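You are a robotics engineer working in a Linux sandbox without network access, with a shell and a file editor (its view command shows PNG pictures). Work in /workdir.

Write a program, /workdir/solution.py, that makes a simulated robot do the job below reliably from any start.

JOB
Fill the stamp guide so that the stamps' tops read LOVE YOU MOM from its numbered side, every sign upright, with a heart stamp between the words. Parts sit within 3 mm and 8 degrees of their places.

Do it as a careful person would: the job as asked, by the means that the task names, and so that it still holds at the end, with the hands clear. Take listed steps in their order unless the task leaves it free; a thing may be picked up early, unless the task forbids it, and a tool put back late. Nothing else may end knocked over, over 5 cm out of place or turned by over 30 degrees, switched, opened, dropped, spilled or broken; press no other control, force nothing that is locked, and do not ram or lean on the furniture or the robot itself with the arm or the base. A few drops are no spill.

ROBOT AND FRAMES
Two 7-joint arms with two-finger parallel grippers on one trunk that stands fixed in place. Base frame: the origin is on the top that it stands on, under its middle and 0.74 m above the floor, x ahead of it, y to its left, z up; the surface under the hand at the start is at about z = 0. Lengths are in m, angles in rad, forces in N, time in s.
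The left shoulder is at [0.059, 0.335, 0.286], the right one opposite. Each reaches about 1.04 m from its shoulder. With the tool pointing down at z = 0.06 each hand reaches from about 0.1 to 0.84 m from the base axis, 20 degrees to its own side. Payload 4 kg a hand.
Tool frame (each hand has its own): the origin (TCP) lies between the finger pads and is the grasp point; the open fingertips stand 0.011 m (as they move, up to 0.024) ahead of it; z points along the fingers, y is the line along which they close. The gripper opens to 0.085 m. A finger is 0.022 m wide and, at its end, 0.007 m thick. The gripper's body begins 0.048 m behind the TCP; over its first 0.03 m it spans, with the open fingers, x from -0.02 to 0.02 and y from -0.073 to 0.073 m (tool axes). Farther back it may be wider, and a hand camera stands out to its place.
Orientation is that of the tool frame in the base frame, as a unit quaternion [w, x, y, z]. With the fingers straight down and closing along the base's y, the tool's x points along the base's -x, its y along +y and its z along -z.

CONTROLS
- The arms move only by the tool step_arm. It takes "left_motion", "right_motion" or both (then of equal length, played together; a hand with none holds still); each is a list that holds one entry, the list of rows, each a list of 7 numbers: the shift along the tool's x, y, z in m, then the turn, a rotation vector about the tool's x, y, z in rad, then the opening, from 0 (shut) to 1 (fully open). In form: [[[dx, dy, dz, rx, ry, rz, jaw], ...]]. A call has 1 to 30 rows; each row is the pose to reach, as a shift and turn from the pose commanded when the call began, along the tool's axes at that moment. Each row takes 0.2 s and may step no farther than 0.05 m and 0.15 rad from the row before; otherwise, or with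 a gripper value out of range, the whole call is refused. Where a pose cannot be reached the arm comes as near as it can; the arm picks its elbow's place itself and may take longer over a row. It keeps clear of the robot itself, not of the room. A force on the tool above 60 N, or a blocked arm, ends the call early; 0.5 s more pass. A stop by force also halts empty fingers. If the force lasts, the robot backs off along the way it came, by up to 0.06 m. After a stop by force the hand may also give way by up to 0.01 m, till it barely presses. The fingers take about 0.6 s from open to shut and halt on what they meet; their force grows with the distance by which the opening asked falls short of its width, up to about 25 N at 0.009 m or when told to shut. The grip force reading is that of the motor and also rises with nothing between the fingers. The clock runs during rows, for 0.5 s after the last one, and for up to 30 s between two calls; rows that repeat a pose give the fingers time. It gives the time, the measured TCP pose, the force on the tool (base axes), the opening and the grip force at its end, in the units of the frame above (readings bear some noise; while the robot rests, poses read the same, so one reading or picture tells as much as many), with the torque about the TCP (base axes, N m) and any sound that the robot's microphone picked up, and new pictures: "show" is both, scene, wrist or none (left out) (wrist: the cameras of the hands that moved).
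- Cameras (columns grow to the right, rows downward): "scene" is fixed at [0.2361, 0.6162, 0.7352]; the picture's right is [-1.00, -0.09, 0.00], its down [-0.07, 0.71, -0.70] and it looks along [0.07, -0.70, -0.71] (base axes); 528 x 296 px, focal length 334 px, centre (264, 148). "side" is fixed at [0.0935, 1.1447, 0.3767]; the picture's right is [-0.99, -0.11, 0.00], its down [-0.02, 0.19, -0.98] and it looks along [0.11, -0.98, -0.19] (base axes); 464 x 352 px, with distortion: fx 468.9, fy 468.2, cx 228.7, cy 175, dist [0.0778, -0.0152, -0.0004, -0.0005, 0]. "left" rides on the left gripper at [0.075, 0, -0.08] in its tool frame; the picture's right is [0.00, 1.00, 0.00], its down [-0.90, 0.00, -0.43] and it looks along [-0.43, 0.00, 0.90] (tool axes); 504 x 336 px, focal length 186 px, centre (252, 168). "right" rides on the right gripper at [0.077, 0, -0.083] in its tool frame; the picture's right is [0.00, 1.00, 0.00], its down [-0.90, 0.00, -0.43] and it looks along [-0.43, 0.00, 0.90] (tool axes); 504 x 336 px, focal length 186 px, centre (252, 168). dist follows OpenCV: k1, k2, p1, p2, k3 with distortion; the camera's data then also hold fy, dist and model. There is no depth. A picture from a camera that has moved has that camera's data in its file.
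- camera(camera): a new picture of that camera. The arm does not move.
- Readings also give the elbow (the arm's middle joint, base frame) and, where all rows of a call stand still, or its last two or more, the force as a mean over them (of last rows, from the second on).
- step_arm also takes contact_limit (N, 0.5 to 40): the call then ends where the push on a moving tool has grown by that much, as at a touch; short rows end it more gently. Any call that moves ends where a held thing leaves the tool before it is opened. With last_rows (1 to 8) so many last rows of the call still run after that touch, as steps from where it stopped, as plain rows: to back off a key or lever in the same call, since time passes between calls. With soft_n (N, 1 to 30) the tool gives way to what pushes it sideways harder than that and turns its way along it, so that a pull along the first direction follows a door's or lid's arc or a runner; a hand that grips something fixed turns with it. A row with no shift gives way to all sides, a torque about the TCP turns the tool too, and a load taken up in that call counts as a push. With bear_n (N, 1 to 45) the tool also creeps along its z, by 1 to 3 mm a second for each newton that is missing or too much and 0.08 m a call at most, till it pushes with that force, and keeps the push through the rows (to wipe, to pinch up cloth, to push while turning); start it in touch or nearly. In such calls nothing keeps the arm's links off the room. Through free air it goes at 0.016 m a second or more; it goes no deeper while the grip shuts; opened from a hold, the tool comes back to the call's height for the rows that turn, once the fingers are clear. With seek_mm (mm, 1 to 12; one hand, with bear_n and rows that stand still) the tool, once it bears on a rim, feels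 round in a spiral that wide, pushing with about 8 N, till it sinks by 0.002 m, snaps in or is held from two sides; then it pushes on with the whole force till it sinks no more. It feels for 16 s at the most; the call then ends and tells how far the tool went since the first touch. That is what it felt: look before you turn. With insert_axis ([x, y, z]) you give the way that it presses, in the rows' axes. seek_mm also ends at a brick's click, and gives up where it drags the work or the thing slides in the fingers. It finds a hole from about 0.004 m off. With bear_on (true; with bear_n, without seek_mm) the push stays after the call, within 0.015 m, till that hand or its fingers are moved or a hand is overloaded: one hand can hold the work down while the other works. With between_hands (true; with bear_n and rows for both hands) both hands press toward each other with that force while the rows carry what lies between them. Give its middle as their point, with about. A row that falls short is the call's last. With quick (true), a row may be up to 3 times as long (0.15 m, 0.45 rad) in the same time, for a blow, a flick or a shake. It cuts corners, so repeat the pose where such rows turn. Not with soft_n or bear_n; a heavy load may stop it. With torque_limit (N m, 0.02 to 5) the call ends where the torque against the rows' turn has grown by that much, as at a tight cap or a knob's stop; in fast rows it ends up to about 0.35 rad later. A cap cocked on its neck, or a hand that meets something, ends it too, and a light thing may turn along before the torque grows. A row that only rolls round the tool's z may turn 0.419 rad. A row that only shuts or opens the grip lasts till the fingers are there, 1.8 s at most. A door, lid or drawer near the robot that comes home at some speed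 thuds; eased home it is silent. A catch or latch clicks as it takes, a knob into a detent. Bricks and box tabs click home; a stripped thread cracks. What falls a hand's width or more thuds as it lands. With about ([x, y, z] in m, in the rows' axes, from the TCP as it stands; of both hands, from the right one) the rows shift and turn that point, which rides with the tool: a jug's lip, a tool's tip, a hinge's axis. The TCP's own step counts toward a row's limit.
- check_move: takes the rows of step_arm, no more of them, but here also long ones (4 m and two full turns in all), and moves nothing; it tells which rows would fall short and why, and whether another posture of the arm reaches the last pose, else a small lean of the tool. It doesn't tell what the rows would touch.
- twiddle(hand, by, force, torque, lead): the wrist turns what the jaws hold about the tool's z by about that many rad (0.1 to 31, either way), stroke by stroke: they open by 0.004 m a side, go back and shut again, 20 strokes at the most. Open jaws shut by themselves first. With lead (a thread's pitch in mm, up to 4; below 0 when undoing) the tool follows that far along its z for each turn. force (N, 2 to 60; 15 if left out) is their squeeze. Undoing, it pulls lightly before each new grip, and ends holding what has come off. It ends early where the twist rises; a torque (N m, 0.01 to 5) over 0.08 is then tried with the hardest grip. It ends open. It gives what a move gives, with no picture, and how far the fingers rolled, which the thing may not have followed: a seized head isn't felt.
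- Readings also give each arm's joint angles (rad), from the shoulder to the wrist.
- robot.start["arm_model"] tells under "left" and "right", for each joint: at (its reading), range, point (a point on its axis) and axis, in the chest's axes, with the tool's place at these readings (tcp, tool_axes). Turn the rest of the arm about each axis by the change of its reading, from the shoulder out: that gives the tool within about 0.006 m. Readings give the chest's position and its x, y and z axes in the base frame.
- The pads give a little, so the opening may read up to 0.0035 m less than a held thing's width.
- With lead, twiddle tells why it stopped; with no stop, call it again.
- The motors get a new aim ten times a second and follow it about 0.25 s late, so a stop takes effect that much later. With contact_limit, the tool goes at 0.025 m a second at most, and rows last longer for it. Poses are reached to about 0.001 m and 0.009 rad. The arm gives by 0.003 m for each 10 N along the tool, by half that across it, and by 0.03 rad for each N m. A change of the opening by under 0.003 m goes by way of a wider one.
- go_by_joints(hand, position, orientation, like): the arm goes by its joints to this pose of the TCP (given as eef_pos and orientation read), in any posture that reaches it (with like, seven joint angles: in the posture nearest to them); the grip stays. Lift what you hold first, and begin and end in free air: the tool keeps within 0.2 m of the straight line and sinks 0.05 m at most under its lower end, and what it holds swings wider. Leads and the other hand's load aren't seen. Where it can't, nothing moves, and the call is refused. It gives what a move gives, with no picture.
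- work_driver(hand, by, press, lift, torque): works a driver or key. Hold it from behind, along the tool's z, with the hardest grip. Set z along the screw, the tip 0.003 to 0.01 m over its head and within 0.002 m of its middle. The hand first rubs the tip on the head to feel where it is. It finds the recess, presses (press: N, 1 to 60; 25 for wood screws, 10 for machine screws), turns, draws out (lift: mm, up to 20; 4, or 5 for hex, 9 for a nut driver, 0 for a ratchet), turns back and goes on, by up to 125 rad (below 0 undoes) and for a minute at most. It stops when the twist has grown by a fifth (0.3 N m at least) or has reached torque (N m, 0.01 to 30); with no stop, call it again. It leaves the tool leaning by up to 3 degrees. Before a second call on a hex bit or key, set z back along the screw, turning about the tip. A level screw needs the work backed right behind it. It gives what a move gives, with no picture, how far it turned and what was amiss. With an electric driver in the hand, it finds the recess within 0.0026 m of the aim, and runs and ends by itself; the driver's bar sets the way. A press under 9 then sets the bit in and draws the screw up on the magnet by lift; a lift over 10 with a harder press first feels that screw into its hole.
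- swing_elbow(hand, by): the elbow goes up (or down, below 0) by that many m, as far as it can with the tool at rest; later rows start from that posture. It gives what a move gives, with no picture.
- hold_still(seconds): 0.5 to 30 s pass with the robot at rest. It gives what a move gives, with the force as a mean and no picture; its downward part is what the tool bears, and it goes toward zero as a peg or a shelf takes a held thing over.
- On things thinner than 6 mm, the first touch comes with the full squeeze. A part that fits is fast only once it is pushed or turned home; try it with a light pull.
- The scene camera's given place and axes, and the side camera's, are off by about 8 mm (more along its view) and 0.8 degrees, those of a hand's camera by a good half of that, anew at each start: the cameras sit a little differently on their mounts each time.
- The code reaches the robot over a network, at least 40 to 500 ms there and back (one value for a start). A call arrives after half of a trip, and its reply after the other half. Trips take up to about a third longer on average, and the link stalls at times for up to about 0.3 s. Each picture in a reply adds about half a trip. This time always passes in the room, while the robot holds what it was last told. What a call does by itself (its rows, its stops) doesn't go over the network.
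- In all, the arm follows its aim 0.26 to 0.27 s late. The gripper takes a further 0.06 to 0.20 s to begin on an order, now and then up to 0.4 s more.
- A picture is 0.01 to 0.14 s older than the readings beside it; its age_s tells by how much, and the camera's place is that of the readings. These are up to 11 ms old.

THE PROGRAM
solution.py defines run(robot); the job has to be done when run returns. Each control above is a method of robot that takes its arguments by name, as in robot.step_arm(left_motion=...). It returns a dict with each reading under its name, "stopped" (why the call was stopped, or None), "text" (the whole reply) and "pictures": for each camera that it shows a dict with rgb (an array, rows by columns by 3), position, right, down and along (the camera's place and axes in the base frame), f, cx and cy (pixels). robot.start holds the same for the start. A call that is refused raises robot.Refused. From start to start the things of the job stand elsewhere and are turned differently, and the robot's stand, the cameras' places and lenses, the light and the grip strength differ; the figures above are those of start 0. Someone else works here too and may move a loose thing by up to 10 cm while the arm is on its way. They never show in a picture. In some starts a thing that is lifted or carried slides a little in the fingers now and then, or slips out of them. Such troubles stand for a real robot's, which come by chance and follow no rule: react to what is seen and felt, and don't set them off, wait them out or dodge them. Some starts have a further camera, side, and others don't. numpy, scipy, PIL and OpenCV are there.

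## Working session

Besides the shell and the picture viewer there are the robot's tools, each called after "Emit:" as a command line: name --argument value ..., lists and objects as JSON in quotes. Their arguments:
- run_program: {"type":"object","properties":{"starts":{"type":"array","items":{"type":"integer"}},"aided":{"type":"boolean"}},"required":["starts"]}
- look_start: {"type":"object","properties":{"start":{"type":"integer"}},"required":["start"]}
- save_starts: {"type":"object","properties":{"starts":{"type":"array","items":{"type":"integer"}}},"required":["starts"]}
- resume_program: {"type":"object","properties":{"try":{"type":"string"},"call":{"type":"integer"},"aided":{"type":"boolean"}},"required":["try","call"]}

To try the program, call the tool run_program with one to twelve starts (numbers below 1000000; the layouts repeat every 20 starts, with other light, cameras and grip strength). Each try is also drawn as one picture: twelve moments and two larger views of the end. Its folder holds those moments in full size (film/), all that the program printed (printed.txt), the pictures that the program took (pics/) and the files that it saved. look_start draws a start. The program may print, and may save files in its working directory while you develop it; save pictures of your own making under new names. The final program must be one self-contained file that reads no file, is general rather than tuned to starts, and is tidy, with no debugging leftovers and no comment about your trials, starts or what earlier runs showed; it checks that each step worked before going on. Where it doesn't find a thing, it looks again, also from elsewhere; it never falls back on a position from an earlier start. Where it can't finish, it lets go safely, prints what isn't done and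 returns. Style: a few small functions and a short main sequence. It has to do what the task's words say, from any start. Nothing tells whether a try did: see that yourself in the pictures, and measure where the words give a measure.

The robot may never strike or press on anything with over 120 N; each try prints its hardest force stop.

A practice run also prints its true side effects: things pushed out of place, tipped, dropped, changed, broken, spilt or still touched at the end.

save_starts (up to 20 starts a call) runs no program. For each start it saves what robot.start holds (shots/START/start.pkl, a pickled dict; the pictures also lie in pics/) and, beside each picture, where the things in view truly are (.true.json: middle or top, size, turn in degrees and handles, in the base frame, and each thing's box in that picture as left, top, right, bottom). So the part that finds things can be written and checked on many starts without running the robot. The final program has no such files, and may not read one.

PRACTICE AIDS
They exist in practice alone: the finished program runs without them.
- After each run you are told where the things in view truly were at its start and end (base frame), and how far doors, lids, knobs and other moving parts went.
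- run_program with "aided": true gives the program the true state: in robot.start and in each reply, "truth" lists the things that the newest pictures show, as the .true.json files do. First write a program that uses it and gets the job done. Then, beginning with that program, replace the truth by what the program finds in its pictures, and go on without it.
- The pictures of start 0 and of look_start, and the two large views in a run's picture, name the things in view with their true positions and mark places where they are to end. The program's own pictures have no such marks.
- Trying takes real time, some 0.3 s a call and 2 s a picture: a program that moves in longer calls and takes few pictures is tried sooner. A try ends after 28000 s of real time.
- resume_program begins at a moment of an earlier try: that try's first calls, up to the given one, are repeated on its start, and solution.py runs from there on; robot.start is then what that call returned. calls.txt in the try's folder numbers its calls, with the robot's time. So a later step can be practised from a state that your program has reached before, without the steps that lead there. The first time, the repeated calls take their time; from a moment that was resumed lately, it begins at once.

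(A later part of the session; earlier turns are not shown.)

```bash
cd /workdir && sed -n 380,740p solution.py
```

```text
    outline, square = lattice(span(0.15, 0.002), span(0.056, 0.002)), lattice(span(0.4, 0.002), span(0.4, 0.002))
    look, best = np.zeros(outline.shape, np.float32), Pose(np.zeros(3), np.eye(3))
    for layer in LAYERS:
        look[outside(layer, outline * (view.eye[2] - layer.z) / (view.eye[2] - RIM_Z)) < 0] = layer.colour
    look = cv2.GaussianBlur(look, (0, 0), 1)
    for yaw in np.radians(np.arange(0, 360, 3)):
        points = at_height(view.eye, RIM_Z) + square @ turn(yaw * UP).T
        _, score, _, (column, row) = cv2.minMaxLoc(cv2.matchTemplate(view.colours(points), look, cv2.TM_CCOEFF_NORMED))
        if score > best.match:
            middle = points[row + look.shape[0] // 2, column + look.shape[1] // 2]
            best = Pose(at_height(middle, 0), turn(yaw * UP), match=score)
    return best if best.match > 0.6 else None


def edge_offsets(view, points, outward, reach):
    """How far outward of each point the picture falls most steeply from light to dark."""
    steps = span(reach, 0.00002)
    profiles = view.brightness(points[:, None] + steps[:, None] * outward)
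    return steps[ndimage.gaussian_filter1d(profiles, 15, order=1, mode="nearest").argmin(1)]


def fit_guide(view, guide):
    """The exact pose of the guide from the edges of its number strip, or None if they don't fit."""
    along, across = span(0.11, 0.005), np.linspace(STRIP.low + 0.002, STRIP.high - 0.002, 7)
    side = lattice(along, [STRIP.high])[0] + STRIP.z * UP
    ends = {way: lattice([way * STRIP.end], across)[:, 0] + STRIP.z * UP for way in (-1, 1)}
    for reach in (0.008, 0.003, 0.002):
        offsets = edge_offsets(view, guide.point(side), guide.axes[:, 1], reach)
        first, last = (np.median(edge_offsets(view, guide.point(end), way * guide.axes[:, 0], reach))
                       for way, end in ends.items())
        slope, shift = stats.siegelslopes(offsets, along)
        guide = Pose(guide.point([(last - first) / 2, shift, 0]), guide.axes @ turn(slope * UP))
    scatter = np.median(abs(shift + slope * along - offsets))
    return guide if abs(first + last) < 0.002 and scatter < 0.0004 else None


def solve_mount(views, mount):
    """The camera mount under which the views agree on where the stamps stand, or None if there is none."""
    top_z, marks, sightings = MAT_Z + LENGTH, [], []
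    for view in views:
        for stamp in find_tops(view, Pose(at_height(view.eye, top_z), np.eye(3)), 0.2, least=0.78):
            same = [i for i, mark in enumerate(marks) if mark.sign == stamp.sign and apart(mark.at, stamp.at) < 0.03]
            sightings.append((view, same[0] if same else len(marks), view.project(stamp.at)))
            marks += [] if same else [stamp]

    def misfit(x):
        for view in views:
            view.remount(x[:6])
        tops = np.c_[x[7:].reshape(-1, 2), np.full(len(marks), x[6])]
        errors = [view.project(tops[i]) - pixel for view, i, pixel in sightings]
        return np.concatenate([(x[:6] - mount) * 10, [(x[6] - top_z) * 1000], *errors])

    fit = least_squares(misfit, np.concatenate([mount, [top_z], *(mark.at[:2] for mark in marks)]),
                        loss="soft_l1", f_scale=0.3, x_scale=0.001)
    fit = least_squares(misfit, fit.x, loss="cauchy", f_scale=0.5, x_scale=0.001)
    return fit.x[:6] if len(sightings) - len(marks) >= 12 and np.median(abs(fit.fun)) < 0.3 else None


def stray_evidence(views, guide, stamps, suspect=None):
    """For each view, how much more each pixel looks like a stamp than like what should be there, and its depth.

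    The colours of each kind of thing are learnt from the views themselves, leaving out a suspect place.
    """
    scenes, counts = [], np.zeros((len(LAYERS) + 3, 48, 48, 48))
    for view in views:
        kinds = [[(guide, ((-2, -2, -1), (2, 2, 0)))], *([(guide, layer_box(layer))] for layer in LAYERS),
                 view.gripper, [(stamp, STAMP_BOX) for stamp in stamps]]
        rays = view.rays()
        depths = np.array([functools.reduce(np.minimum, (ray_depths(view.eye, rays, *solid) for solid in kind))
                           for kind in kinds])
        kind = depths.argmin(0)
        red, green, blue = np.log(view.rgb + 4).transpose(2, 0, 1)
        light = green - np.median(green[kind == 1 + LAYERS.index(MAT)])
        bins = np.clip(np.array([25 * (red - green), 25 * (blue - green), 6 * light]) + 24, 0, 47).astype(int)
        sure = ndimage.maximum_filter(kind, 5) == ndimage.minimum_filter(kind, 5)
        if suspect is not None:
            sure &= (kind == len(kinds) - 1) | ~view.around(suspect, 0.035)
        np.add.at(counts, (kind[sure], *bins[:, sure]), 1)
        scenes.append(((kind, *bins), depths.min(0)))
    counts[-1] += ndimage.gaussian_filter(counts[-1], (2, 2, 3))
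    odds = np.log(ndimage.gaussian_filter(counts, (0, 1, 1, 1.5)) / (counts.sum((1, 2, 3), keepdims=True) + 1) + 1e-5)
    evidence = np.clip(odds[-1] - odds, -1, 1)
    evidence[-2] = 0
    return [(evidence[index], depth) for index, depth in scenes]


def spot_stray(views, guide, stamps, checked):
    """The likeliest place of a stamp that is none of the known ones, away from the places already checked."""
    places = guide.point(lattice(span(MAT.end + 0.06, 0.002), span(MAT.high + 0.06, 0.002)) + 0.022 * UP)
    votes = np.zeros(places.shape[:2])
    for view, (evidence, _) in zip(views, stray_evidence(views, guide, stamps)):
        seen = ndimage.map_coordinates(evidence, view.project(places).T[::-1], order=1).T
        near = np.linalg.norm((places - view.eye)[..., :2], axis=-1) < view.eye[2]
        votes = np.maximum(votes, cv2.GaussianBlur(seen * near, (0, 0), 3))
    votes *= np.where(outside(MAT, guide.local(places)) < 0, 1, 0.3) * (places[..., 0] > NEAREST_X - 0.02)
    for place in checked:
        votes[np.linalg.norm(places - place, axis=-1) < 0.03] = 0
    return places.reshape(-1, 3)[votes.argmax()] if votes.max() > 0.2 else None


def fit_stray(views, guide, stamps, place):
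    """The pose of a fallen stamp near this place, from its outline and its red foot in several views."""
    parts = []
    for view, (evidence, depth) in zip(views, stray_evidence(views, guide, stamps, place)):
        used = view.around(place, 0.045) & (np.indices(depth.shape).sum(0) % 2 == 0) & (evidence != 0)
        parts.append((np.tile(view.eye, (used.sum(), 1)), view.rays()[used], evidence[used], depth[used]))
    eyes, rays, evidence, depth = map(np.concatenate, zip(*parts))

    def posed(x):
        axes = tipped(*x[3:])
        return Pose(x[:3] + axes[:, 2] * LENGTH / 2, axes)

    def covered(x):
        return ray_depths(eyes, rays, posed(x), STAMP_BOX) < depth

    def cost(x):
        sunk = max(0, floor_at(guide, x[:3]) - posed(x).point(box_points(STAMP_BOX, 1))[:, 2].min())
        return 1e5 * sunk - evidence[covered(x)].sum()

    area = [(middle - 0.02, middle + 0.02) for middle in place[:2]]
    lying = floor_at(guide, place) + WIDTH / 2
    flat = differential_evolution(cost, area + [(lying, lying), (0, 4), (np.pi / 2,) * 2, (0, 0)],
                                  maxiter=40, polish=False, seed=0)
    free = differential_evolution(cost, area + [(lying, 0.07), (0, 7), (0, 1.7), (-1, 1)],
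                                  maxiter=70, popsize=12, polish=False, seed=0)
    best = flat if flat.fun < 0.93 * free.fun else free
    body, flipped = posed(best.x), posed(best.x) @ Pose(-LENGTH * UP, DOWNWARD)
    redder = foot_redness(views, body) - foot_redness(views, flipped)
    if -best.fun < 60 * len(views) or abs(redder) < 0.03:
        return None
    return body if redder > 0 else flipped


def foot_redness(views, stamp):
    rim = stamp.point(FACE[np.isclose(abs(FACE).max(1), 0.007)] - (LENGTH - 0.001) * UP)
    red, green, _ = np.log(np.hstack([view.colours(rim[None]) for view in views]) + 4).T
    return np.mean(red - green)


def floor_at(guide, point):
    return MAT_Z if outside(MAT, guide.local(point)) < 0.005 else 0.0


# ---------------------------------------------------------------- moving

def tool_axes(yaw, pitch=0.0):
    """The tool pointing down, turned by yaw, and pitched so that its camera side rises."""
    return turn(yaw * UP) @ DOWNWARD @ turn([0, pitch, 0])


def lean_and_yaw(tool):
    """A tool's turn as four numbers: its lean from straight down, as a rotation vector, and its yaw."""
    pivot = np.cross(-UP, tool.axes[:, 2])
    lean = pivot * np.arctan2(np.linalg.norm(pivot), -tool.axes[2, 2]) / (np.linalg.norm(pivot) + 1e-12)
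    return np.r_[lean, Pose(tool.at, turn(-lean) @ tool.axes).yaw]


class Hand:
    """One arm. Its tool is the pose as measured, its aim the pose as commanded, its misses the poses not reached."""

    def __init__(self, robot, name):
        self.robot, self.name, self.side = robot, name, 1 if name == "left" else -1
        self.shoulder = SHOULDER * [1, self.side, 1]
        self.read(robot.start)
        self.aim, self.opening, self.misses = self.tool, FULL_OPENING, []
        picture = robot.start["pictures"][name]
        self.mount = np.r_[(picture["position"] - self.tool.at) @ camera_axes(picture), 0, 0, 0]

    def read(self, reply):
        axes = Rotation.from_quat(np.roll(reply[self.name + "_orientation"], -1)).as_matrix()
        self.reply, self.width, self.joints = reply, reply[self.name + "_width"], reply[self.name + "_joint angles"]
        self.tool = Pose(np.array(reply[self.name + "_eef_pos"]), axes)

    @property
    def holding(self):
        return self.opening == 0 and self.width > WIDTH - 0.005

    def bearing(self, point):
        return np.arctan2(*(point - self.shoulder)[1::-1])

    def unfolded(self, pose):
        """The pose, moved as far from the trunk and the shoulder as the arm needs."""
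        pose = pose.shifted([max(0, NEAREST_X - pose.at[0]), 0, 0])
        wrist = pose.point(-WRIST * UP) - self.shoulder
        needed = np.sqrt(max(0, REACH[0] ** 2 - wrist[2] ** 2))
        return pose.shifted(at_height(wrist, 0) * max(0, needed / np.hypot(*wrist[:2]) - 1))

    def turn_to(self, target):
        """The change of lean and yaw to the target, the way round that the wrist allows."""
        change = lean_and_yaw(target) - lean_and_yaw(self.aim)
        change[3] = wrap(change[3])
        wound = change[3] - wrap(self.bearing(target.at) - self.bearing(self.aim.at)) - self.side * self.joints[6]
        if abs(wound) > np.pi + 0.15:
            change[3] -= 2 * np.pi * np.sign(wound)
        return change

    def way(self, target, via, speed):
        """Poses 0.2 s apart to the target, eased at both ends."""
        start, change = lean_and_yaw(self.aim), self.turn_to(target)
        corners = np.array([self.aim.at, *via, target.at])
        gone = np.r_[0, np.cumsum(np.linalg.norm(np.diff(corners, axis=0), axis=1) + 1e-9)]

        def pose_at(share):
            turned = start + share * change
            place = np.array([np.interp(share * gone[-1], gone, axis) for axis in corners.T])
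            return self.unfolded(Pose(place, turn(turned[:3]) @ tool_axes(turned[3])))

        shares = np.linspace(0, 1, 101)
        lengths = np.linalg.norm(np.diff([pose_at(share).at for share in shares], axis=0), axis=1)
        angle = (np.linalg.norm(change[:3]) + abs(change[3])) * shares[1]
        rows = np.r_[0, np.cumsum(np.maximum(lengths / (0.2 * speed), angle / 0.14) + 1e-9)]
        count = int(rows[-1]) + 1
        return [pose_at(share) for share in np.interp((np.arange(count + 1) + 0.5) / count, rows / rows[-1], shares)]

    def move(self, target, via=(), speed=0.17, **options):
        """Moves the tool to the target, and tells whether it got there without a stop."""
        poses = self.way(target, via, speed)
        for first in range(0, len(poses), 22):
            part = poses[first:first + 22]
            rows = [[*step.at, *step.rotation, self.opening / FULL_OPENING]
                    for step in (self.aim.inverse() @ pose for pose in part)]
            try:
                self.read(self.robot.step_arm(**{self.name + "_motion": [np.array(rows).tolist()]}, **options))
            except self.robot.Refused as refusal:
                raise Trouble(f"a move was refused: {refusal}") from refusal
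            if self.reply["stopped"] or not self.tool.near(part[-1], 0.008, 3):
                self.aim = self.tool
                return False
            error = part[-1].inverse() @ self.tool
            self.aim = part[-1] @ Pose(0.3 * error.at, turn(0.3 * error.rotation))
        return True

    def go(self, target, **options):
        if not self.move(target, **options):
            self.misses.append(target)
            raise Trouble(self.reply["stopped"] or f"the {self.name} hand fell short")

    def rise(self):
        if self.tool.at[2] < TRAVEL_Z - 0.005:
            self.go(self.aim.at_height(TRAVEL_Z), speed=0.08)

    def travel(self, target, opening):
        """Takes the empty hand to the target over the tops of the stamps."""
        self.rise()
        self.opening = opening
        self.go(target.at_height(max(target.at[2], TRAVEL_Z)))
        if target.at[2] < TRAVEL_Z:
            self.go(target, speed=0.1)

    def feel_down(self, target, force=4):
        """Lowers the tool to the target, and tells whether it touched something on the way."""
        return not self.move(target, contact_limit=force)

    def set_jaws(self, opening):
        self.opening = opening
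        self.move(self.aim)

    def look(self):
        self.move(self.aim, show="wrist")
        return View(self.reply["pictures"][self.name], self.tool, self.width, self.mount)

    def look_from(self, eye, yaw, pitch=0.0):
        """A view with the camera at this point, or as near to it as the arm comes."""
        axes = tool_axes(yaw, pitch)
        attempt(self.travel, Pose(eye - axes @ CAMERA, axes), FULL_OPENING)
        return self.look()

    def park(self):
        """Takes the hand out of the way, and unwinds the shoulder if it nears its end."""
        spot = Pose(np.array([0.44, 0.4 * self.side, 0.24]), tool_axes(self.side * np.pi / 2))
        if not self.tool.near(spot, 0.02, 10):
            self.rise()
            self.move(spot, via=[at_height(0.7 * self.aim.at + 0.3 * spot.at, max(self.aim.at[2], 0.2))])
        if abs(self.joints[0]) > 1.8:
            with contextlib.suppress(self.robot.Refused):
                self.read(self.robot.go_by_joints(
                    hand=self.name, position=spot.at.tolist(), like=[0, 0.3, 0, 1.8, 0, 1.0, 1.6],
                    orientation=np.roll(Rotation.from_matrix(spot.axes).as_quat(), 1).tolist()))
                self.aim = self.tool


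# ---------------------------------------------------------------- keeping track of the things

class Bench:
    """The hands, and where the guide and the stamps were last seen."""

    def __init__(self, robot):
        self.hands = [Hand(robot, "left"), Hand(robot, "right")]
        self.guide, self.stamps, self.first_seen, self.upset = None, [], [], set()

    def use(self, hand):
        for other in self.hands:
            if other is not hand:
                other.park()
        return hand

    def hands_by_distance(self, point):
        return sorted(self.hands, key=lambda hand: apart(point, hand.shoulder) + 0.3 * apart(point, hand.tool.at))

    def hand_for(self, point):
        return self.use(self.hands_by_distance(point)[0])

    def seats(self):
        """Where the stamps of the phrase belong."""
        first = -(len(PHRASE) - 1) / 2 * PITCH
        return [Pose(self.guide.point([first + slot * PITCH, 0, CARD_Z + LENGTH]), self.guide.axes, sign)
                for slot, sign in enumerate(PHRASE)]

    def stamp_at(self, goal, distance=0.0025, degrees=6):
        return next((stamp for stamp in self.stamps if stamp.sign == goal.sign and stamp.near(goal, distance, degrees)),
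                    None)

    def undone(self):
        """The goals still open, by name: slots, and the old places of the spare stamps that the work has upset."""
        slots = {f"slot {number}": seat for number, seat in enumerate(self.seats(), 1) if not self.stamp_at(seat)}
        return slots | {f"spare stamp {home.sign}": home for home in self.first_seen
                        if home.sign not in PHRASE and not self.stamp_at(home, 0.03, 20)
                        and (home.sign in self.upset or self.stamp_at(home, 0.03, 180))}

    def missing(self):
        """The signs of the stamps that are needed or were there at first, but are not known to stand anywhere."""
        expected = Counter(stamp.sign for stamp in self.first_seen) | Counter(PHRASE)
        return expected - Counter(stamp.sign for stamp in self.stamps)

    def loose(self, sign, point):
        """The stamp with this sign that is nearest to the point and not in its slot yet."""
        seated = [self.stamp_at(seat) for seat in self.seats()]
        return min((stamp for stamp in self.stamps if stamp.sign == sign and stamp not in seated),
                   key=lambda stamp: apart(stamp.at, point), default=None)

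    def forget(self, stamp):
        self.stamps = [other for other in self.stamps if other is not stamp]

    def note(self, view, expected=()):
        """Takes over the standing stamps that a view shows, and forgets those that it should show but doesn't."""
        found = find_standing(view, self.guide)
        for old in [*expected, *self.stamps]:
            if all(apart(old.at, new.at) > 0.012 for new in found):
                stamp = confirm(view, old) if old.upright and view.makes_out(old) else old
                found += [stamp] if stamp else []
        self.stamps = found
        return view

    def overview(self):
        """The rough pose of the guide, from a look from high up."""
        for x, y in ((0.3, 0.03), (0.4, 0.2), (0.4, -0.2), (0.45, 0.0)):
            hand = self.hand_for([x, y])
            guide = spot_guide(hand.look_from(np.array([x, y, 0.4]), 0.3 * hand.side, 0.3))
            if guide:
                return guide
        raise Trouble("the guide is not to be seen")

    def calibrate(self, hand, guide):
        """Finds how the hand's camera really sits, from views of the stamps at its end of the guide."""
        middle = min(guide.point([[-0.23, 0.03, 0], [0.23, 0.03, 0]]), key=lambda end: apart(end, hand.shoulder))
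        views, stations = [], ((-0.04, 0.05, 0.25, 0.5, 0.3), (0.03, -0.07, 0.2, 1.6, 0), (0.07, 0, 0.19, 3.1, -0.15),
                               (0, 0.07, 0.22, 4.6, 0.1), (0.02, 0, 0.2, 3.9, 0), (0, -0.03, 0.21, 2.3, 0.1))
        for x, y, z, yaw, pitch in stations:
            views.append(self.use(hand).look_from(middle + [x, hand.side * y, z], hand.side * yaw, pitch))
            mount = solve_mount(views, hand.mount) if len(views) >= 4 else None
            if mount is not None:
```

```bash
cd /workdir && sed -n 740,1100p solution.py
```

```text
            if mount is not None:
                hand.mount = mount
                return
        raise Trouble(f"the views of the {hand.name} camera do not agree")

    def measure_guide(self, guess):
        for height in (0.21, 0.23, 0.25):
            eye = guess.point([0, STRIP.low, height])
            guide = fit_guide(self.hand_for(eye).look_from(eye, guess.yaw + np.pi / 2, 0.3), guess)
            if guide:
                self.guide = guide
                return
            guess = self.overview()
        raise Trouble("the guide's number strip is not to be seen")

    def get_bearings(self):
        rough = self.overview()
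        for hand in self.hands:
            self.calibrate(hand, rough)
        self.measure_guide(self.overview())
        self.survey(wide=False)
        self.first_seen = list(self.stamps)

    def survey(self, wide):
        """Looks over the whole mat, if wide then from both its sides and beyond it. Returns each hand's views."""
        views, stale = {hand: [] for hand in self.hands}, [] if wide else self.stamps
        stations = (span(0.36, 0.12), (-0.08, 0.11)) if wide else (np.linspace(-0.3, 0.3, 6), (0.01,))
        for along, across in itertools.product(*stations):
            eye = self.guide.point([along, across, 0.217])
            hand = self.hand_for(eye)
            views[hand].append(self.note(hand.look_from(eye, hand.side * np.pi / 2, 0.35)))
        self.stamps = [stamp for stamp in self.stamps if stamp not in stale]
        return [group for group in views.values() if group]

    def find_fallen(self, wide):
        """A stamp that does not stand, if the views of a survey hint at one and closer ones bear it out."""
        for views in self.survey(wide):
            checked = []
            while self.missing() and len(checked) < 3:
                place = spot_stray(views, self.guide, self.stamps, checked)
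                if place is None:
                    break
                checked.append(place)
                stamp = self.examine(place)
                if stamp:
                    self.upset |= set(self.missing())
                    self.stamps.append(stamp)
                    return stamp
        return None

    def examine(self, place):
        """The fallen stamp at this place, from a look at it from four sides."""
        hand = self.hand_for(place)
        yaw = hand.side * np.pi / 2
        views = [self.note(hand.look_from(at_height(place, 0.205) + [x, hand.side * y, 0], yaw, pitch))
                 for x, y, pitch in ((0, -0.1, 0), (0.1, 0, 0.2), (0, 0.08, 0.35), (-0.1, 0, 0.2))]
        return fit_stray(views, self.guide, self.stamps, place)


# ---------------------------------------------------------------- planning

Plan = namedtuple("Plan", "hand grip opening goal")


def obstacles(bench, stamp):
    """Points on everything but this stamp."""
    solids = [other.point(box_points(STAMP_BOX, 0.005)) for other in bench.stamps if other is not stamp]
    tops = [box_points(((-part.end, part.low, part.z), (part.end, part.high, part.z)), 0.006) for part in (BASE, FRAME)]
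    return np.vstack(solids + [bench.guide.point(top[::2]) for top in tops])


def clearance(tool, opening, points):
    """The gripper's least distance from the points; 0 if it would touch the mat."""
    boxes = np.array(gripper_boxes(opening))
    if min(tool.point(box_points(box, 1))[:, 2].min() for box in boxes[-3:]) < MAT_Z + 0.008:
        return 0.0
    local = tool.local(points)[:, None]
    return np.linalg.norm(local - np.clip(local, boxes[:, 0], boxes[:, 1]), axis=-1).min()


def strain(bench, hand, tool):
    """How awkward a pose is for the arm; infinite if the wrist can't be there or would be far off the mat."""
    wrist, turned = tool.point(-WRIST * UP), lean_and_yaw(tool)
    lean, twist = np.linalg.norm(turned[:3]), abs(wrap(turned[3] - np.pi - hand.bearing(tool.at)))
    inward = (tool.at - wrist) @ turn(hand.bearing(tool.at) * UP)[:, 0]
    along, across, _ = bench.guide.local(wrist)
    if (not REACH[0] < np.linalg.norm(wrist - hand.shoulder) < REACH[1] or lean > 1.0 or inward > 0.06
            or wrist[0] < NEAREST_X or abs(across) > MAT.high + 0.08 or abs(along) > MAT.end + 0.2):
        return np.inf
    return 2 * lean + 0.03 * twist ** 3 + 0.5 * sum(tool.near(miss, 0.07, 15) for miss in hand.misses)


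def upward(tool):
    """The way up that stays between the tool's fingers."""
    return UP - tool.axes[:, 1] * tool.axes[2, 1]


def grips_at(stamp, pads):
    """Poses of the tool in a stamp's axes for these poses of the pads, reaching no lower than the stamp does."""
    lowest, grips = stamp.point(box_points(STAMP_BOX, 1))[:, 2].min(), []
    for pad in pads:
        grip = pad.shifted((0.009 - TIPS) * pad.axes[:, 2])
        tool = stamp @ grip
        if tool.axes[2, 2] < -0.5:
            tips = tool.point(lattice([-0.011, 0.011], [-0.02, 0.02]) + TIPS * UP)[..., 2].min()
            grips.append(grip.shifted(max(0, lowest + 0.003 - tips) * upward(tool) @ stamp.axes))
    return grips


def side_grips(stamp, yaws=QUARTERS, pitches=np.radians(np.arange(-150, 151, 10))):
    """Grips with the fingers on two sides of a stamp."""
    return grips_at(stamp, [Pose((0.01 * np.cos(pitch) ** 3 - LENGTH / 2) * UP, tool_axes(yaw, pitch))
                            for yaw in yaws for pitch in pitches])


def end_grips(stamp):
    """Grips for a fallen stamp that is hemmed in: across one of its ends, or from end to end."""
    across = [Pose(-depth * UP, tool_axes(yaw, pitch))
              for yaw in QUARTERS for pitch in QUARTERS[1::2] for depth in (0.002, LENGTH - 0.002)]
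    along = [Pose(-LENGTH / 2 * UP, tool_axes(yaw) @ turn([roll, 0, 0])) for yaw in QUARTERS for roll in QUARTERS[1::2]]
    return grips_at(stamp, across + [pad.shifted(x * pad.axes[:, 0]) for pad in along for x in (0, -0.006, 0.006)])


def best_plan(bench, stamp, goals, grips):
    """The easiest way to take the stamp to one of the goals with one of the grips, or None if there is none."""
    points, plans = obstacles(bench, stamp), []
    hands = bench.hands_by_distance(stamp.at)
    for hand, grip in itertools.product(hands, grips):
        effort = strain(bench, hand, stamp @ grip) + hands.index(hand)
        if effort == np.inf or hand.side * stamp.at[1] < -0.15 or stamp.upright and grip.axes[2, 0] < -0.2:
            continue
        girth = abs(grip.axes[:, 1]) @ [WIDTH, WIDTH, LENGTH]
        room, play = max((min(clearance(stamp @ grip, girth + 2 * play, points), play), play)
                         for play in (0.002, 0.0035, 0.005, 0.007))
        if room > 0.0003:
            plans += [(effort + 0.003 / room + strain(bench, hand, goal @ grip) + 3 * apart(goal.at, stamp.at),
                       Plan(hand, grip, girth + 2 * play, goal)) for goal in goals]
    for effort, plan in sorted(plans, key=lambda pair: pair[0]):
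        if effort < np.inf and clearance(plan.goal @ plan.grip, max(plan.opening, 0.03), points) > 0.003:
            return plan
    return None


def free_room(bench, points, stamp=None):
    """How far points are from the guide, the mat's edge and all stamps but this one."""
    local = bench.guide.local(points)
    room = np.minimum(outside(BASE, local), -outside(MAT, local))
    for other in bench.stamps:
        if other is not stamp:
            for end in (other.at, other.point(-LENGTH * UP)):
                room = np.minimum(room, np.linalg.norm((points - end)[..., :2], axis=-1) - 0.01)
    return room


def easy_places(bench, step):
    """Places on the mat where a hand can point straight down."""
    places = bench.guide.point(lattice(span(MAT.end, step), span(MAT.high, step)).reshape(-1, 3))
    return np.array([place for place in places
                     if place[0] > 0.24 and min(apart(place, hand.shoulder) for hand in bench.hands) > 0.29])


def free_spots(bench, near, stamp=None):
    """Roomy places within easy reach, some way apart, the nearest first."""
    places = easy_places(bench, 0.01)
    room, spots = free_room(bench, places, stamp), []
    for place in sorted(places[room >= min(0.04, room.max())], key=lambda place: apart(place, near)):
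        if all(apart(place, spot) > 0.05 for spot in spots):
            spots.append(place)
    return spots[:10]


def ready_to_raise(bench, stamp, spots):
    """Ways for the stamp to lie on these spots so that a hand can lean over its top end far enough to stand it up."""
    points, poses = obstacles(bench, stamp), []
    for spot, heading in itertools.product(spots, HEADINGS):
        top = at_height(spot, MAT_Z + WIDTH / 2) + turn(heading * UP)[:, 0] * LENGTH / 2
        tool = Pose(top + 0.018 * UP, tool_axes(heading, np.radians(53)))
        if any(strain(bench, hand, tool) < np.inf for hand in bench.hands) and clearance(tool, 0.03, points) > 0.005:
            poses += [Pose(top, tipped(heading, np.pi / 2, roll)) for roll in QUARTERS]
    return poses


def plan_stopover(bench, stamp):
    """A way to stand the stamp on a free spot or, failing that, to lay it where it can be stood up from."""
    spots = free_spots(bench, stamp.at, stamp)
    standing = [Pose(at_height(spot, MAT_Z + LENGTH), turn((stamp.yaw + yaw) * UP), stamp.sign)
                for spot in spots for yaw in HEADINGS]
    plan = best_plan(bench, stamp, standing, side_grips(stamp))
    if plan or stamp.upright:
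        return plan
    lying = ready_to_raise(bench, stamp, spots)
    return best_plan(bench, stamp, lying, side_grips(stamp)) or best_plan(bench, stamp, lying, end_grips(stamp))


def route(bench, start, end):
    """Two corners of a way that keeps a carried stamp over the free mat as far as it can."""
    corners = easy_places(bench, 0.015)
    corners = corners[[apart(start, c) + apart(c, end) < apart(start, end) + 0.18 for c in corners]]
    corners = np.vstack([at_height(start, 0), at_height(end, 0), corners[free_room(bench, corners) > 0.015]])
    legs = corners[None] - corners[:, None]
    risks = [np.clip(1 - free_room(bench, corners[:, None] + share * legs) / 0.035, 0, 1) ** 2
             for share in np.linspace(0.025, 0.975, 20)]
    costs = np.linalg.norm(legs, axis=-1) * (1 + 12 * np.mean(risks, 0))
    first, second = np.unravel_index((costs[0][:, None] + costs + costs[1]).argmin(), costs.shape)
    return [at_height(corners[first], TRAVEL_Z), at_height(corners[second], TRAVEL_Z)]


# ---------------------------------------------------------------- handling the stamps

def pick_up(bench, stamp, plan):
    """Grips the stamp, and returns its pose in the tool's axes."""
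    hand, tool = bench.use(plan.hand), stamp @ plan.grip
    hand.travel(tool.shifted(upward(tool) * max(0.03, 0.08 - tool.at[2])), plan.opening)
    if stamp.upright:
        bench.note(hand.look())
        stamp = bench.stamp_at(stamp, 0.008, 15)
        if not stamp or clearance(stamp @ plan.grip, plan.opening, obstacles(bench, stamp)) == 0:
            raise Trouble("a stamp is no longer where it was")
    hand.go(stamp @ plan.grip, contact_limit=5)
    bench.forget(stamp)
    hand.set_jaws(0)
    if not hand.holding:
        raise Trouble("the fingers shut on nothing")
    x, _, z = hand.tool.local(stamp.at)
    return Pose(np.array([x, plan.grip.inverse().at[1], z]), plan.grip.axes.T, stamp.sign)


def carry(bench, stamp, plan):
    """Takes the stamp to above its goal, and returns its pose in the tool's axes."""
    held = pick_up(bench, stamp, plan)
    target = (plan.goal @ held.inverse()).at_height(TRAVEL_Z)
    via = route(bench, plan.hand.tool.at, target.at)
    plan.hand.rise()
    plan.hand.go(target, via=via, speed=0.1)
    return held


def let_go(hand, opening):
    hand.set_jaws(max(opening, hand.width + 0.008))
    hand.rise()


def set_down(hand, held, goal):
    """Lowers the held stamp till it rests at its goal, and lets go."""
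    tool = goal @ held.inverse()
    hand.go(tool.shifted(0.02 * UP), speed=0.08)
    hand.feel_down(tool.shifted(-0.005 * UP))
    let_go(hand, 0.032)


def insert(hand, held, seat):
    """Lowers the held stamp into its slot, and lets go once it stands on the card."""
    view = hand.look()
    seen = fit_top(view, hand.tool @ held, (0, 1, 4, 5), INK_HALF)
    if seen.match < 0.85 or not seen.near(hand.tool @ held, 0.0015, 8):
        raise Trouble("the stamp has slid in the fingers")
    seated = seat @ held.inverse()
    for height in (0.008, 0.002):
        if hand.feel_down(seated.shifted((RIM_Z - CARD_Z + height) * UP)):
            raise Trouble("something is in the way above the slot")
    hand.feel_down(seated.shifted(-0.006 * UP))
    if hand.holding and hand.tool.at[2] > seated.at[2] + 0.002:
        hand.move(hand.aim, bear_n=8, seek_mm=3)
        hand.aim = hand.tool
    if not -0.0035 < hand.tool.at[2] - seated.at[2] < 0.007:
        raise Trouble("the stamp did not go into its slot")
    let_go(hand, 0.026)


def stop_over(bench, wanted):
    """Moves a stamp to a free spot, where it can be gripped in a better way; failing that, one that hems it in."""
    middle = wanted.point(-LENGTH / 2 * UP)
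    for stamp in sorted(bench.stamps, key=lambda other: other is not wanted and apart(other.at, middle)):
        plan = plan_stopover(bench, stamp) if apart(stamp.at, middle) < 0.06 else None
        if plan and (apart(plan.goal.at, stamp.at) > 0.015 or not stamp.upright):
            break
    else:
        raise Trouble("there is no room for the fingers")
    bench.upset.add(stamp.sign)
    set_down(plan.hand, carry(bench, stamp, plan), plan.goal)
    view = plan.hand.look_from(at_height(plan.goal.at, 0.2), lean_and_yaw(plan.hand.tool)[3])
    bench.note(view, [plan.goal] if stamp.sign else [])
    return plan.goal


def slot_grips(bench, stamp, seat):
    """Straight grips across the row, set off toward the next slot if that is empty, to spare the neighbour."""
    taken = any(apart(other.at, seat.point([PITCH, 0, 0])) < PITCH / 2 for other in bench.stamps)
    return [grip.shifted([0 if taken else 0.0025, 0, 0]) for grip in side_grips(stamp, QUARTERS[::2], [0])]


def bring(bench, goal):
    """Takes the nearest loose stamp with the goal's sign there, or one step nearer to it."""
    stamp, is_slot = bench.loose(goal.sign, goal.at), outside(SLOTS, bench.guide.local(goal.at)) < 0
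    if not stamp:
        raise Trouble(f"no loose stamp shows {goal.sign}")
    plan = best_plan(bench, stamp, [goal], slot_grips(bench, stamp, goal) if is_slot else side_grips(stamp))
    blocker = next((other for other in bench.stamps if other is not stamp and apart(other.at, goal.at) < WIDTH), None)
    if blocker or not plan:
        goal = stop_over(bench, blocker or stamp)
    else:
        held = carry(bench, stamp, plan)
        (insert if is_slot else set_down)(plan.hand, held, goal)
        bench.note(plan.hand.look(), [goal])
    if not bench.stamp_at(goal, 0.01, 20):
        raise Trouble("a stamp does not stand where it was put")


def go_aside(bench, hand):
    spot = at_height(free_spots(bench, hand.tool.at)[0], TRAVEL_Z)
    hand.rise()
    hand.go(Pose(spot, hand.aim.axes), via=route(bench, hand.tool.at, spot), speed=0.1)


def clear_hands(bench):
    """Sets whatever a hand still holds down on a free spot, and takes both hands clear."""
    for hand in bench.hands:
        if hand.holding:
            attempt(go_aside, bench, hand)
        if hand.holding:
            hand.feel_down(hand.aim.at_height(MAT_Z + TIPS - 0.005))
            let_go(hand, 0.032)
        hand.park()


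def take_stock(bench):
    """Looks afresh at the guide and the stamps, and stands up those that have fallen."""
    for _ in range(MOST_TRIES):
        attempt(clear_hands, bench)
        attempt(bench.measure_guide, bench.guide)
        fallen = bench.find_fallen(wide=False) or bench.missing() and bench.find_fallen(wide=True)
        if not fallen:
            return
        attempt(stop_over, bench, fallen)


def fill_guide(bench):
    """Fills the slots in their order, leaving a stubborn one for later, till a last look finds nothing amiss."""
    tries = Counter()
    while undone := bench.undone():
        job = min(undone, key=lambda name: 2 * tries[name] // MOST_TRIES)
        if tries[job] == MOST_TRIES:
            return
        tries[job] += 1
        went_well = attempt(bring, bench, undone[job]) and bench.undone().keys() <= undone.keys()
        if not went_well or not bench.undone():
            attempt(take_stock, bench)


def run(robot):
    bench = Bench(robot)
    if any(attempt(bench.get_bearings) for _ in range(3)):
        fill_guide(bench)
    attempt(clear_hands, bench)
    undone = bench.undone() if bench.guide else ["all slots"]
    if undone:
        print("Not done:", ", ".join(undone))
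```

```bash
cd /workdir && ls; ls -d */016* 2>/dev/null; ls tries 2>/dev/null | tail -20; cat dev/rp.py; cat dev/sm.py
```

```text
data
dev
pics
runs
shots
solution.py
src
src_bak1
start0
runs/016_start44
runs/016_start45
runs/016_start46
runs/016_start47
runs/016_start48
runs/016_start49
import sys,pickle,cv2,numpy as np
# usage: rp.py cols scale crop(x0,y0,x1,y1) run:idx,idx ...
cols,scale=int(sys.argv[1]),float(sys.argv[2]); x0,y0,x1,y1=map(int,sys.argv[3].split(',')); ims=[]
for a in sys.argv[4:]:
    run,idx=a.split(':'); st,rec=pickle.load(open(f'/workdir/runs/{run}/rec.pkl','rb'))
    for i in map(int,idx.split(',')):
        while not rec[i-1][2]['pictures']: i+=1
        im=list(rec[i-1][2]['pictures'].values())[0]['rgb'][y0:y1,x0:x1,::-1]
        im=cv2.resize(im,(int((x1-x0)*scale),int((y1-y0)*scale)),interpolation=cv2.INTER_CUBIC); cv2.putText(im,f'{run}:{i}',(3,im.shape[0]-5),0,.4,(0,255,255)); ims.append(im)
while len(ims)%cols: ims.append(ims[0]*0)
cv2.imwrite('/workdir/dev/a.png',np.vstack([np.hstack(ims[i:i+cols]) for i in range(0,len(ims),cols)]))
import sys,glob,re,numpy as np
for f in sorted(sum((glob.glob(f'/workdir/runs/{a}*/log.txt') for a in sys.argv[1:]),[])):
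    L=open(f).read().split('\n'); g=lambda k:[l for l in L if f'] {k}' in l]
    H=np.array([[float(x) for x in re.findall(r'-?\d+\.\d*',l)] for l in g('HELD')]).reshape(-1,7)
    print('==',f.split('/')[-2],'picks',len(g('PICK')),'prior',len(g('  PRIOR')),'ins',len(g('INS')),'seek',len(g('SEEK')),'held max',abs(H[:,[0,1,4,5]]).max(0,initial=0),'min match',H[:,6].min(initial=1),g('cpu')[-1:] , (g('survey') or [''])[-1])
    for i,l in enumerate(L):
        if re.search('PICK  |DROP|RESULT|TROUBLE|FORGET|Error|out of reach|left the tool|go_by|stray|thud|sound|click',l): print('  ',re.sub(r'see .*?FORGET','FORGET',l)[:200])
```

```bash
cd /workdir && ls runs/016_start49 runs/016_start49/film; grep -n -B6 -A6 FORGET runs/016_start47/log.txt | cut -c1-260; python3 dev/rp.py 1 2 0,0,504,336 016_start47:213
```

```text
runs/016_start49:
calls.txt
film
film.png
log.txt
pics
printed.txt
rec.pkl
solution.py

runs/016_start49/film:
00_0s.png
01_25s.png
02_70s.png
03_130s.png
04_161s.png
05_212s.png
06_256s.png
07_322s.png
08_378s.png
09_480s.png
10_561s.png
11_687s.png
288-[209]   mv l 558.9 [0.3533 0.3469 0.0504] e [ 0.6 -0.3  5.1] ly [-0.03  0.17 -2.97] w 0.0159 F [0.3, 0.7, 0.5] q [ 0.56  0.71  0.91  2.2  -0.77  0.81  0.73]
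289-[210]   mv l 560.1 [0.3533 0.3468 0.0503] e [ 0.  -0.1 -0.1] ly [-0.03  0.17 -2.97] w 0.0318 F [0.2, -0.1, -0.1] q [ 0.56  0.71  0.91  2.2  -0.77  0.81  0.73]
290-[211]   mv l 561.7 [0.3535 0.3468 0.1121] e [ 0.2 -0.1  0.1] ly [-0.03  0.16 -2.97] w 0.0318 F [-0.1, -0.2, -1.1] q [ 0.66  0.57  1.04  2.15 -0.57  0.95  0.58]
291-[212]   mv l 563.1 [0.2754 0.3335 0.1171] e [ 0.2 -0.7  0.1] ly [ 0.   -0.   -2.97] w 0.0851 F [-0.5, -0.3, 0.0] q [ 1.    0.28  1.25  2.52 -0.48  0.59  0.48]
292-[213]   mv l 564.2 [0.2756 0.3335 0.117 ] e [ 0.3 -0.5 -0. ] ly [ 0.    0.   -2.97] w 0.0851 F [0.6, 0.4, -1.0] q [ 1.    0.28  1.25  2.51 -0.48  0.6   0.48]
293-[213]   see A99 O99 L98 N99 O99NEW[0.352 0.346 0.046]
294:[213]   FORGET M [0.26   0.2771 0.046 ] None
295-[213] PICK O [0.3521 0.3464 0.046 ] 99.8265 left open 0.03 lean [ 0.  -0.   0.  -1.4] goal [ 0.3001 -0.0029  0.058 ]
296-[214]   mv l 570.3 [0.3512 0.3495 0.1122] e [-0.5  0.6  0.2] ly [-0.    0.01 -1.4 ] w 0.0295 F [0.2, 0.0, 0.0] q [ 0.92  0.73  1.49  2.3  -0.9   1.   -0.59]
297-[215]   mv l 571.5 [0.3508 0.3494 0.0815] e [-0.9  0.5  0. ] ly [ 0.    0.01 -1.4 ] w 0.0295 F [-0.4, -0.7, 0.1] q [ 0.84  0.78  1.38  2.34 -1.02  0.94 -0.51]
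298-[216]   mv l 572.6 [0.351  0.349  0.0818] e [-0.4 -0.   0.3] ly [ 0.   0.  -1.4] w 0.0295 F [0.4, 0.2, -0.6] q [ 0.84  0.78  1.38  2.34 -1.02  0.94 -0.51]
299-[216]   see N99 A99 O98
300-[217]   mv l 575.2 [0.3519 0.3499 0.0514] e [ 0.3  0.7 -0.1] ly [ 0.   -0.   -1.38] w 0.0295 F [-0.8, -0.1, 0.1] q [ 0.78  0.83  1.28  2.37 -1.16  0.88 -0.42]
```

View /workdir/dev/a.png

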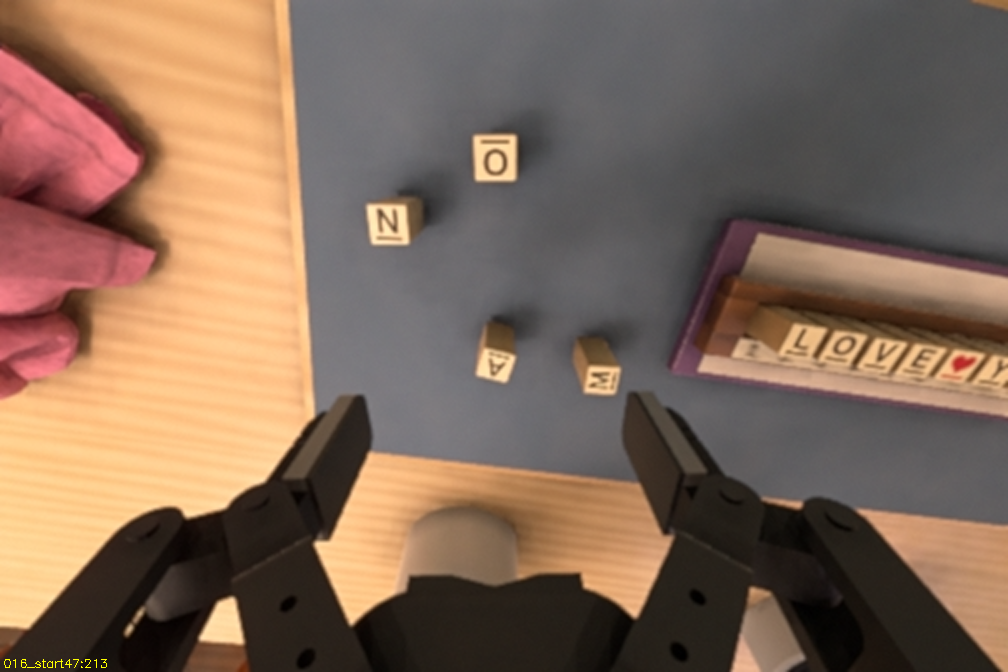

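```bash
cd /workdir && export OMP_NUM_THREADS=1 OPENBLAS_NUM_THREADS=1; cat dev/replay.py; cat dev/build.py; grep -c FORGET runs/01[3-6]*/log.txt
```

```text
# replays a recorded run through dev/sol.py (unchanged code) up to a call, and pickles the bench
import sys,pickle,numpy as np
sys.path.insert(0,'/workdir/dev'); import sol
class Stop(Exception): pass
class Fake:
    class Refused(Exception): pass
    def __init__(s,run,upto): s.start,s.rec=pickle.load(open(f'/workdir/runs/{run}/rec.pkl','rb')); s.i=0; s.upto=upto
    def step_arm(s,**k):
        if s.i>=s.upto: raise Stop()
        s.i+=1; return s.rec[s.i-1][2]
    go_by_joints=step_arm
def view_at(fake,i,mount):
    from scipy.spatial.transform import Rotation
    r=fake.rec[i-1][2]; n=list(r['pictures'])[0]
    tool=sol.Pose(np.array(r[n+'_eef_pos']),Rotation.from_quat(np.roll(r[n+'_orientation'],-1)).as_matrix())
    return sol.View(r['pictures'][n],tool,r[n+'_width'],mount[n])
def bench_of(run):
    import re
    f=Fake(run,0); b=sol.Bench(f); L=open(f'/workdir/runs/{run}/log.txt').read().split('\n')
    ms=[l for l in L if '] mount' in l]
    last={}
    for l in ms:
        i=int(l[1:l.index(']')]); n=list(f.rec[i-1][2]['pictures'])[0]
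        last[n]=np.array([float(x) for x in l.split('mount [')[1].split(']')[0].split()])/1e3
    for h in b.hands: h.mount=h.mount+last[h.name]
    l=[l for l in L if '] guide' in l][0]; x=[float(v) for v in re.findall(r'-?\d+\.\d*',l)]
    b.guide=sol.Pose(np.array(x[:3]),sol.turn(np.radians(x[3])*sol.UP))
    b.f=f; b.view=lambda i:view_at(f,i,{h.name:h.mount for h in b.hands})
    b.pics=[i+1 for i,r in enumerate(f.rec) if r[2]['pictures']]
    return b
import glob,sys,re
src=''.join(open(f).read() for f in sorted(glob.glob('/workdir/src/[a-y]_*.py')))
mode=sys.argv[1] if len(sys.argv)>1 else 'lib'
tail=open('/workdir/src/z_dev.py').read()
open('/workdir/dev/sol.py','w').write(src+tail)
if mode=='final':
    open('/workdir/solution.py','w').write(''.join(l for l in src.splitlines(True) if '#DEV' not in l).rstrip()+'\n')
elif mode=='dev':
    open('/workdir/solution.py','w').write(src+(open(sys.argv[2]).read() if len(sys.argv)>2 else '')+tail)
runs/013_start20/log.txt:0
runs/013_start21/log.txt:0
runs/013_start27/log.txt:1
runs/013_start28/log.txt:9
runs/014_start22/log.txt:0
runs/014_start24/log.txt:1
runs/014_start25/log.txt:1
runs/015_start40/log.txt:0
runs/015_start41/log.txt:1
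runs/015_start42/log.txt:0
runs/015_start43/log.txt:0
runs/015_start6/log.txt:0
runs/016_start44/log.txt:0
runs/016_start45/log.txt:0
runs/016_start46/log.txt:0
runs/016_start47/log.txt:1
runs/016_start48/log.txt:0
runs/016_start49/log.txt:0
```

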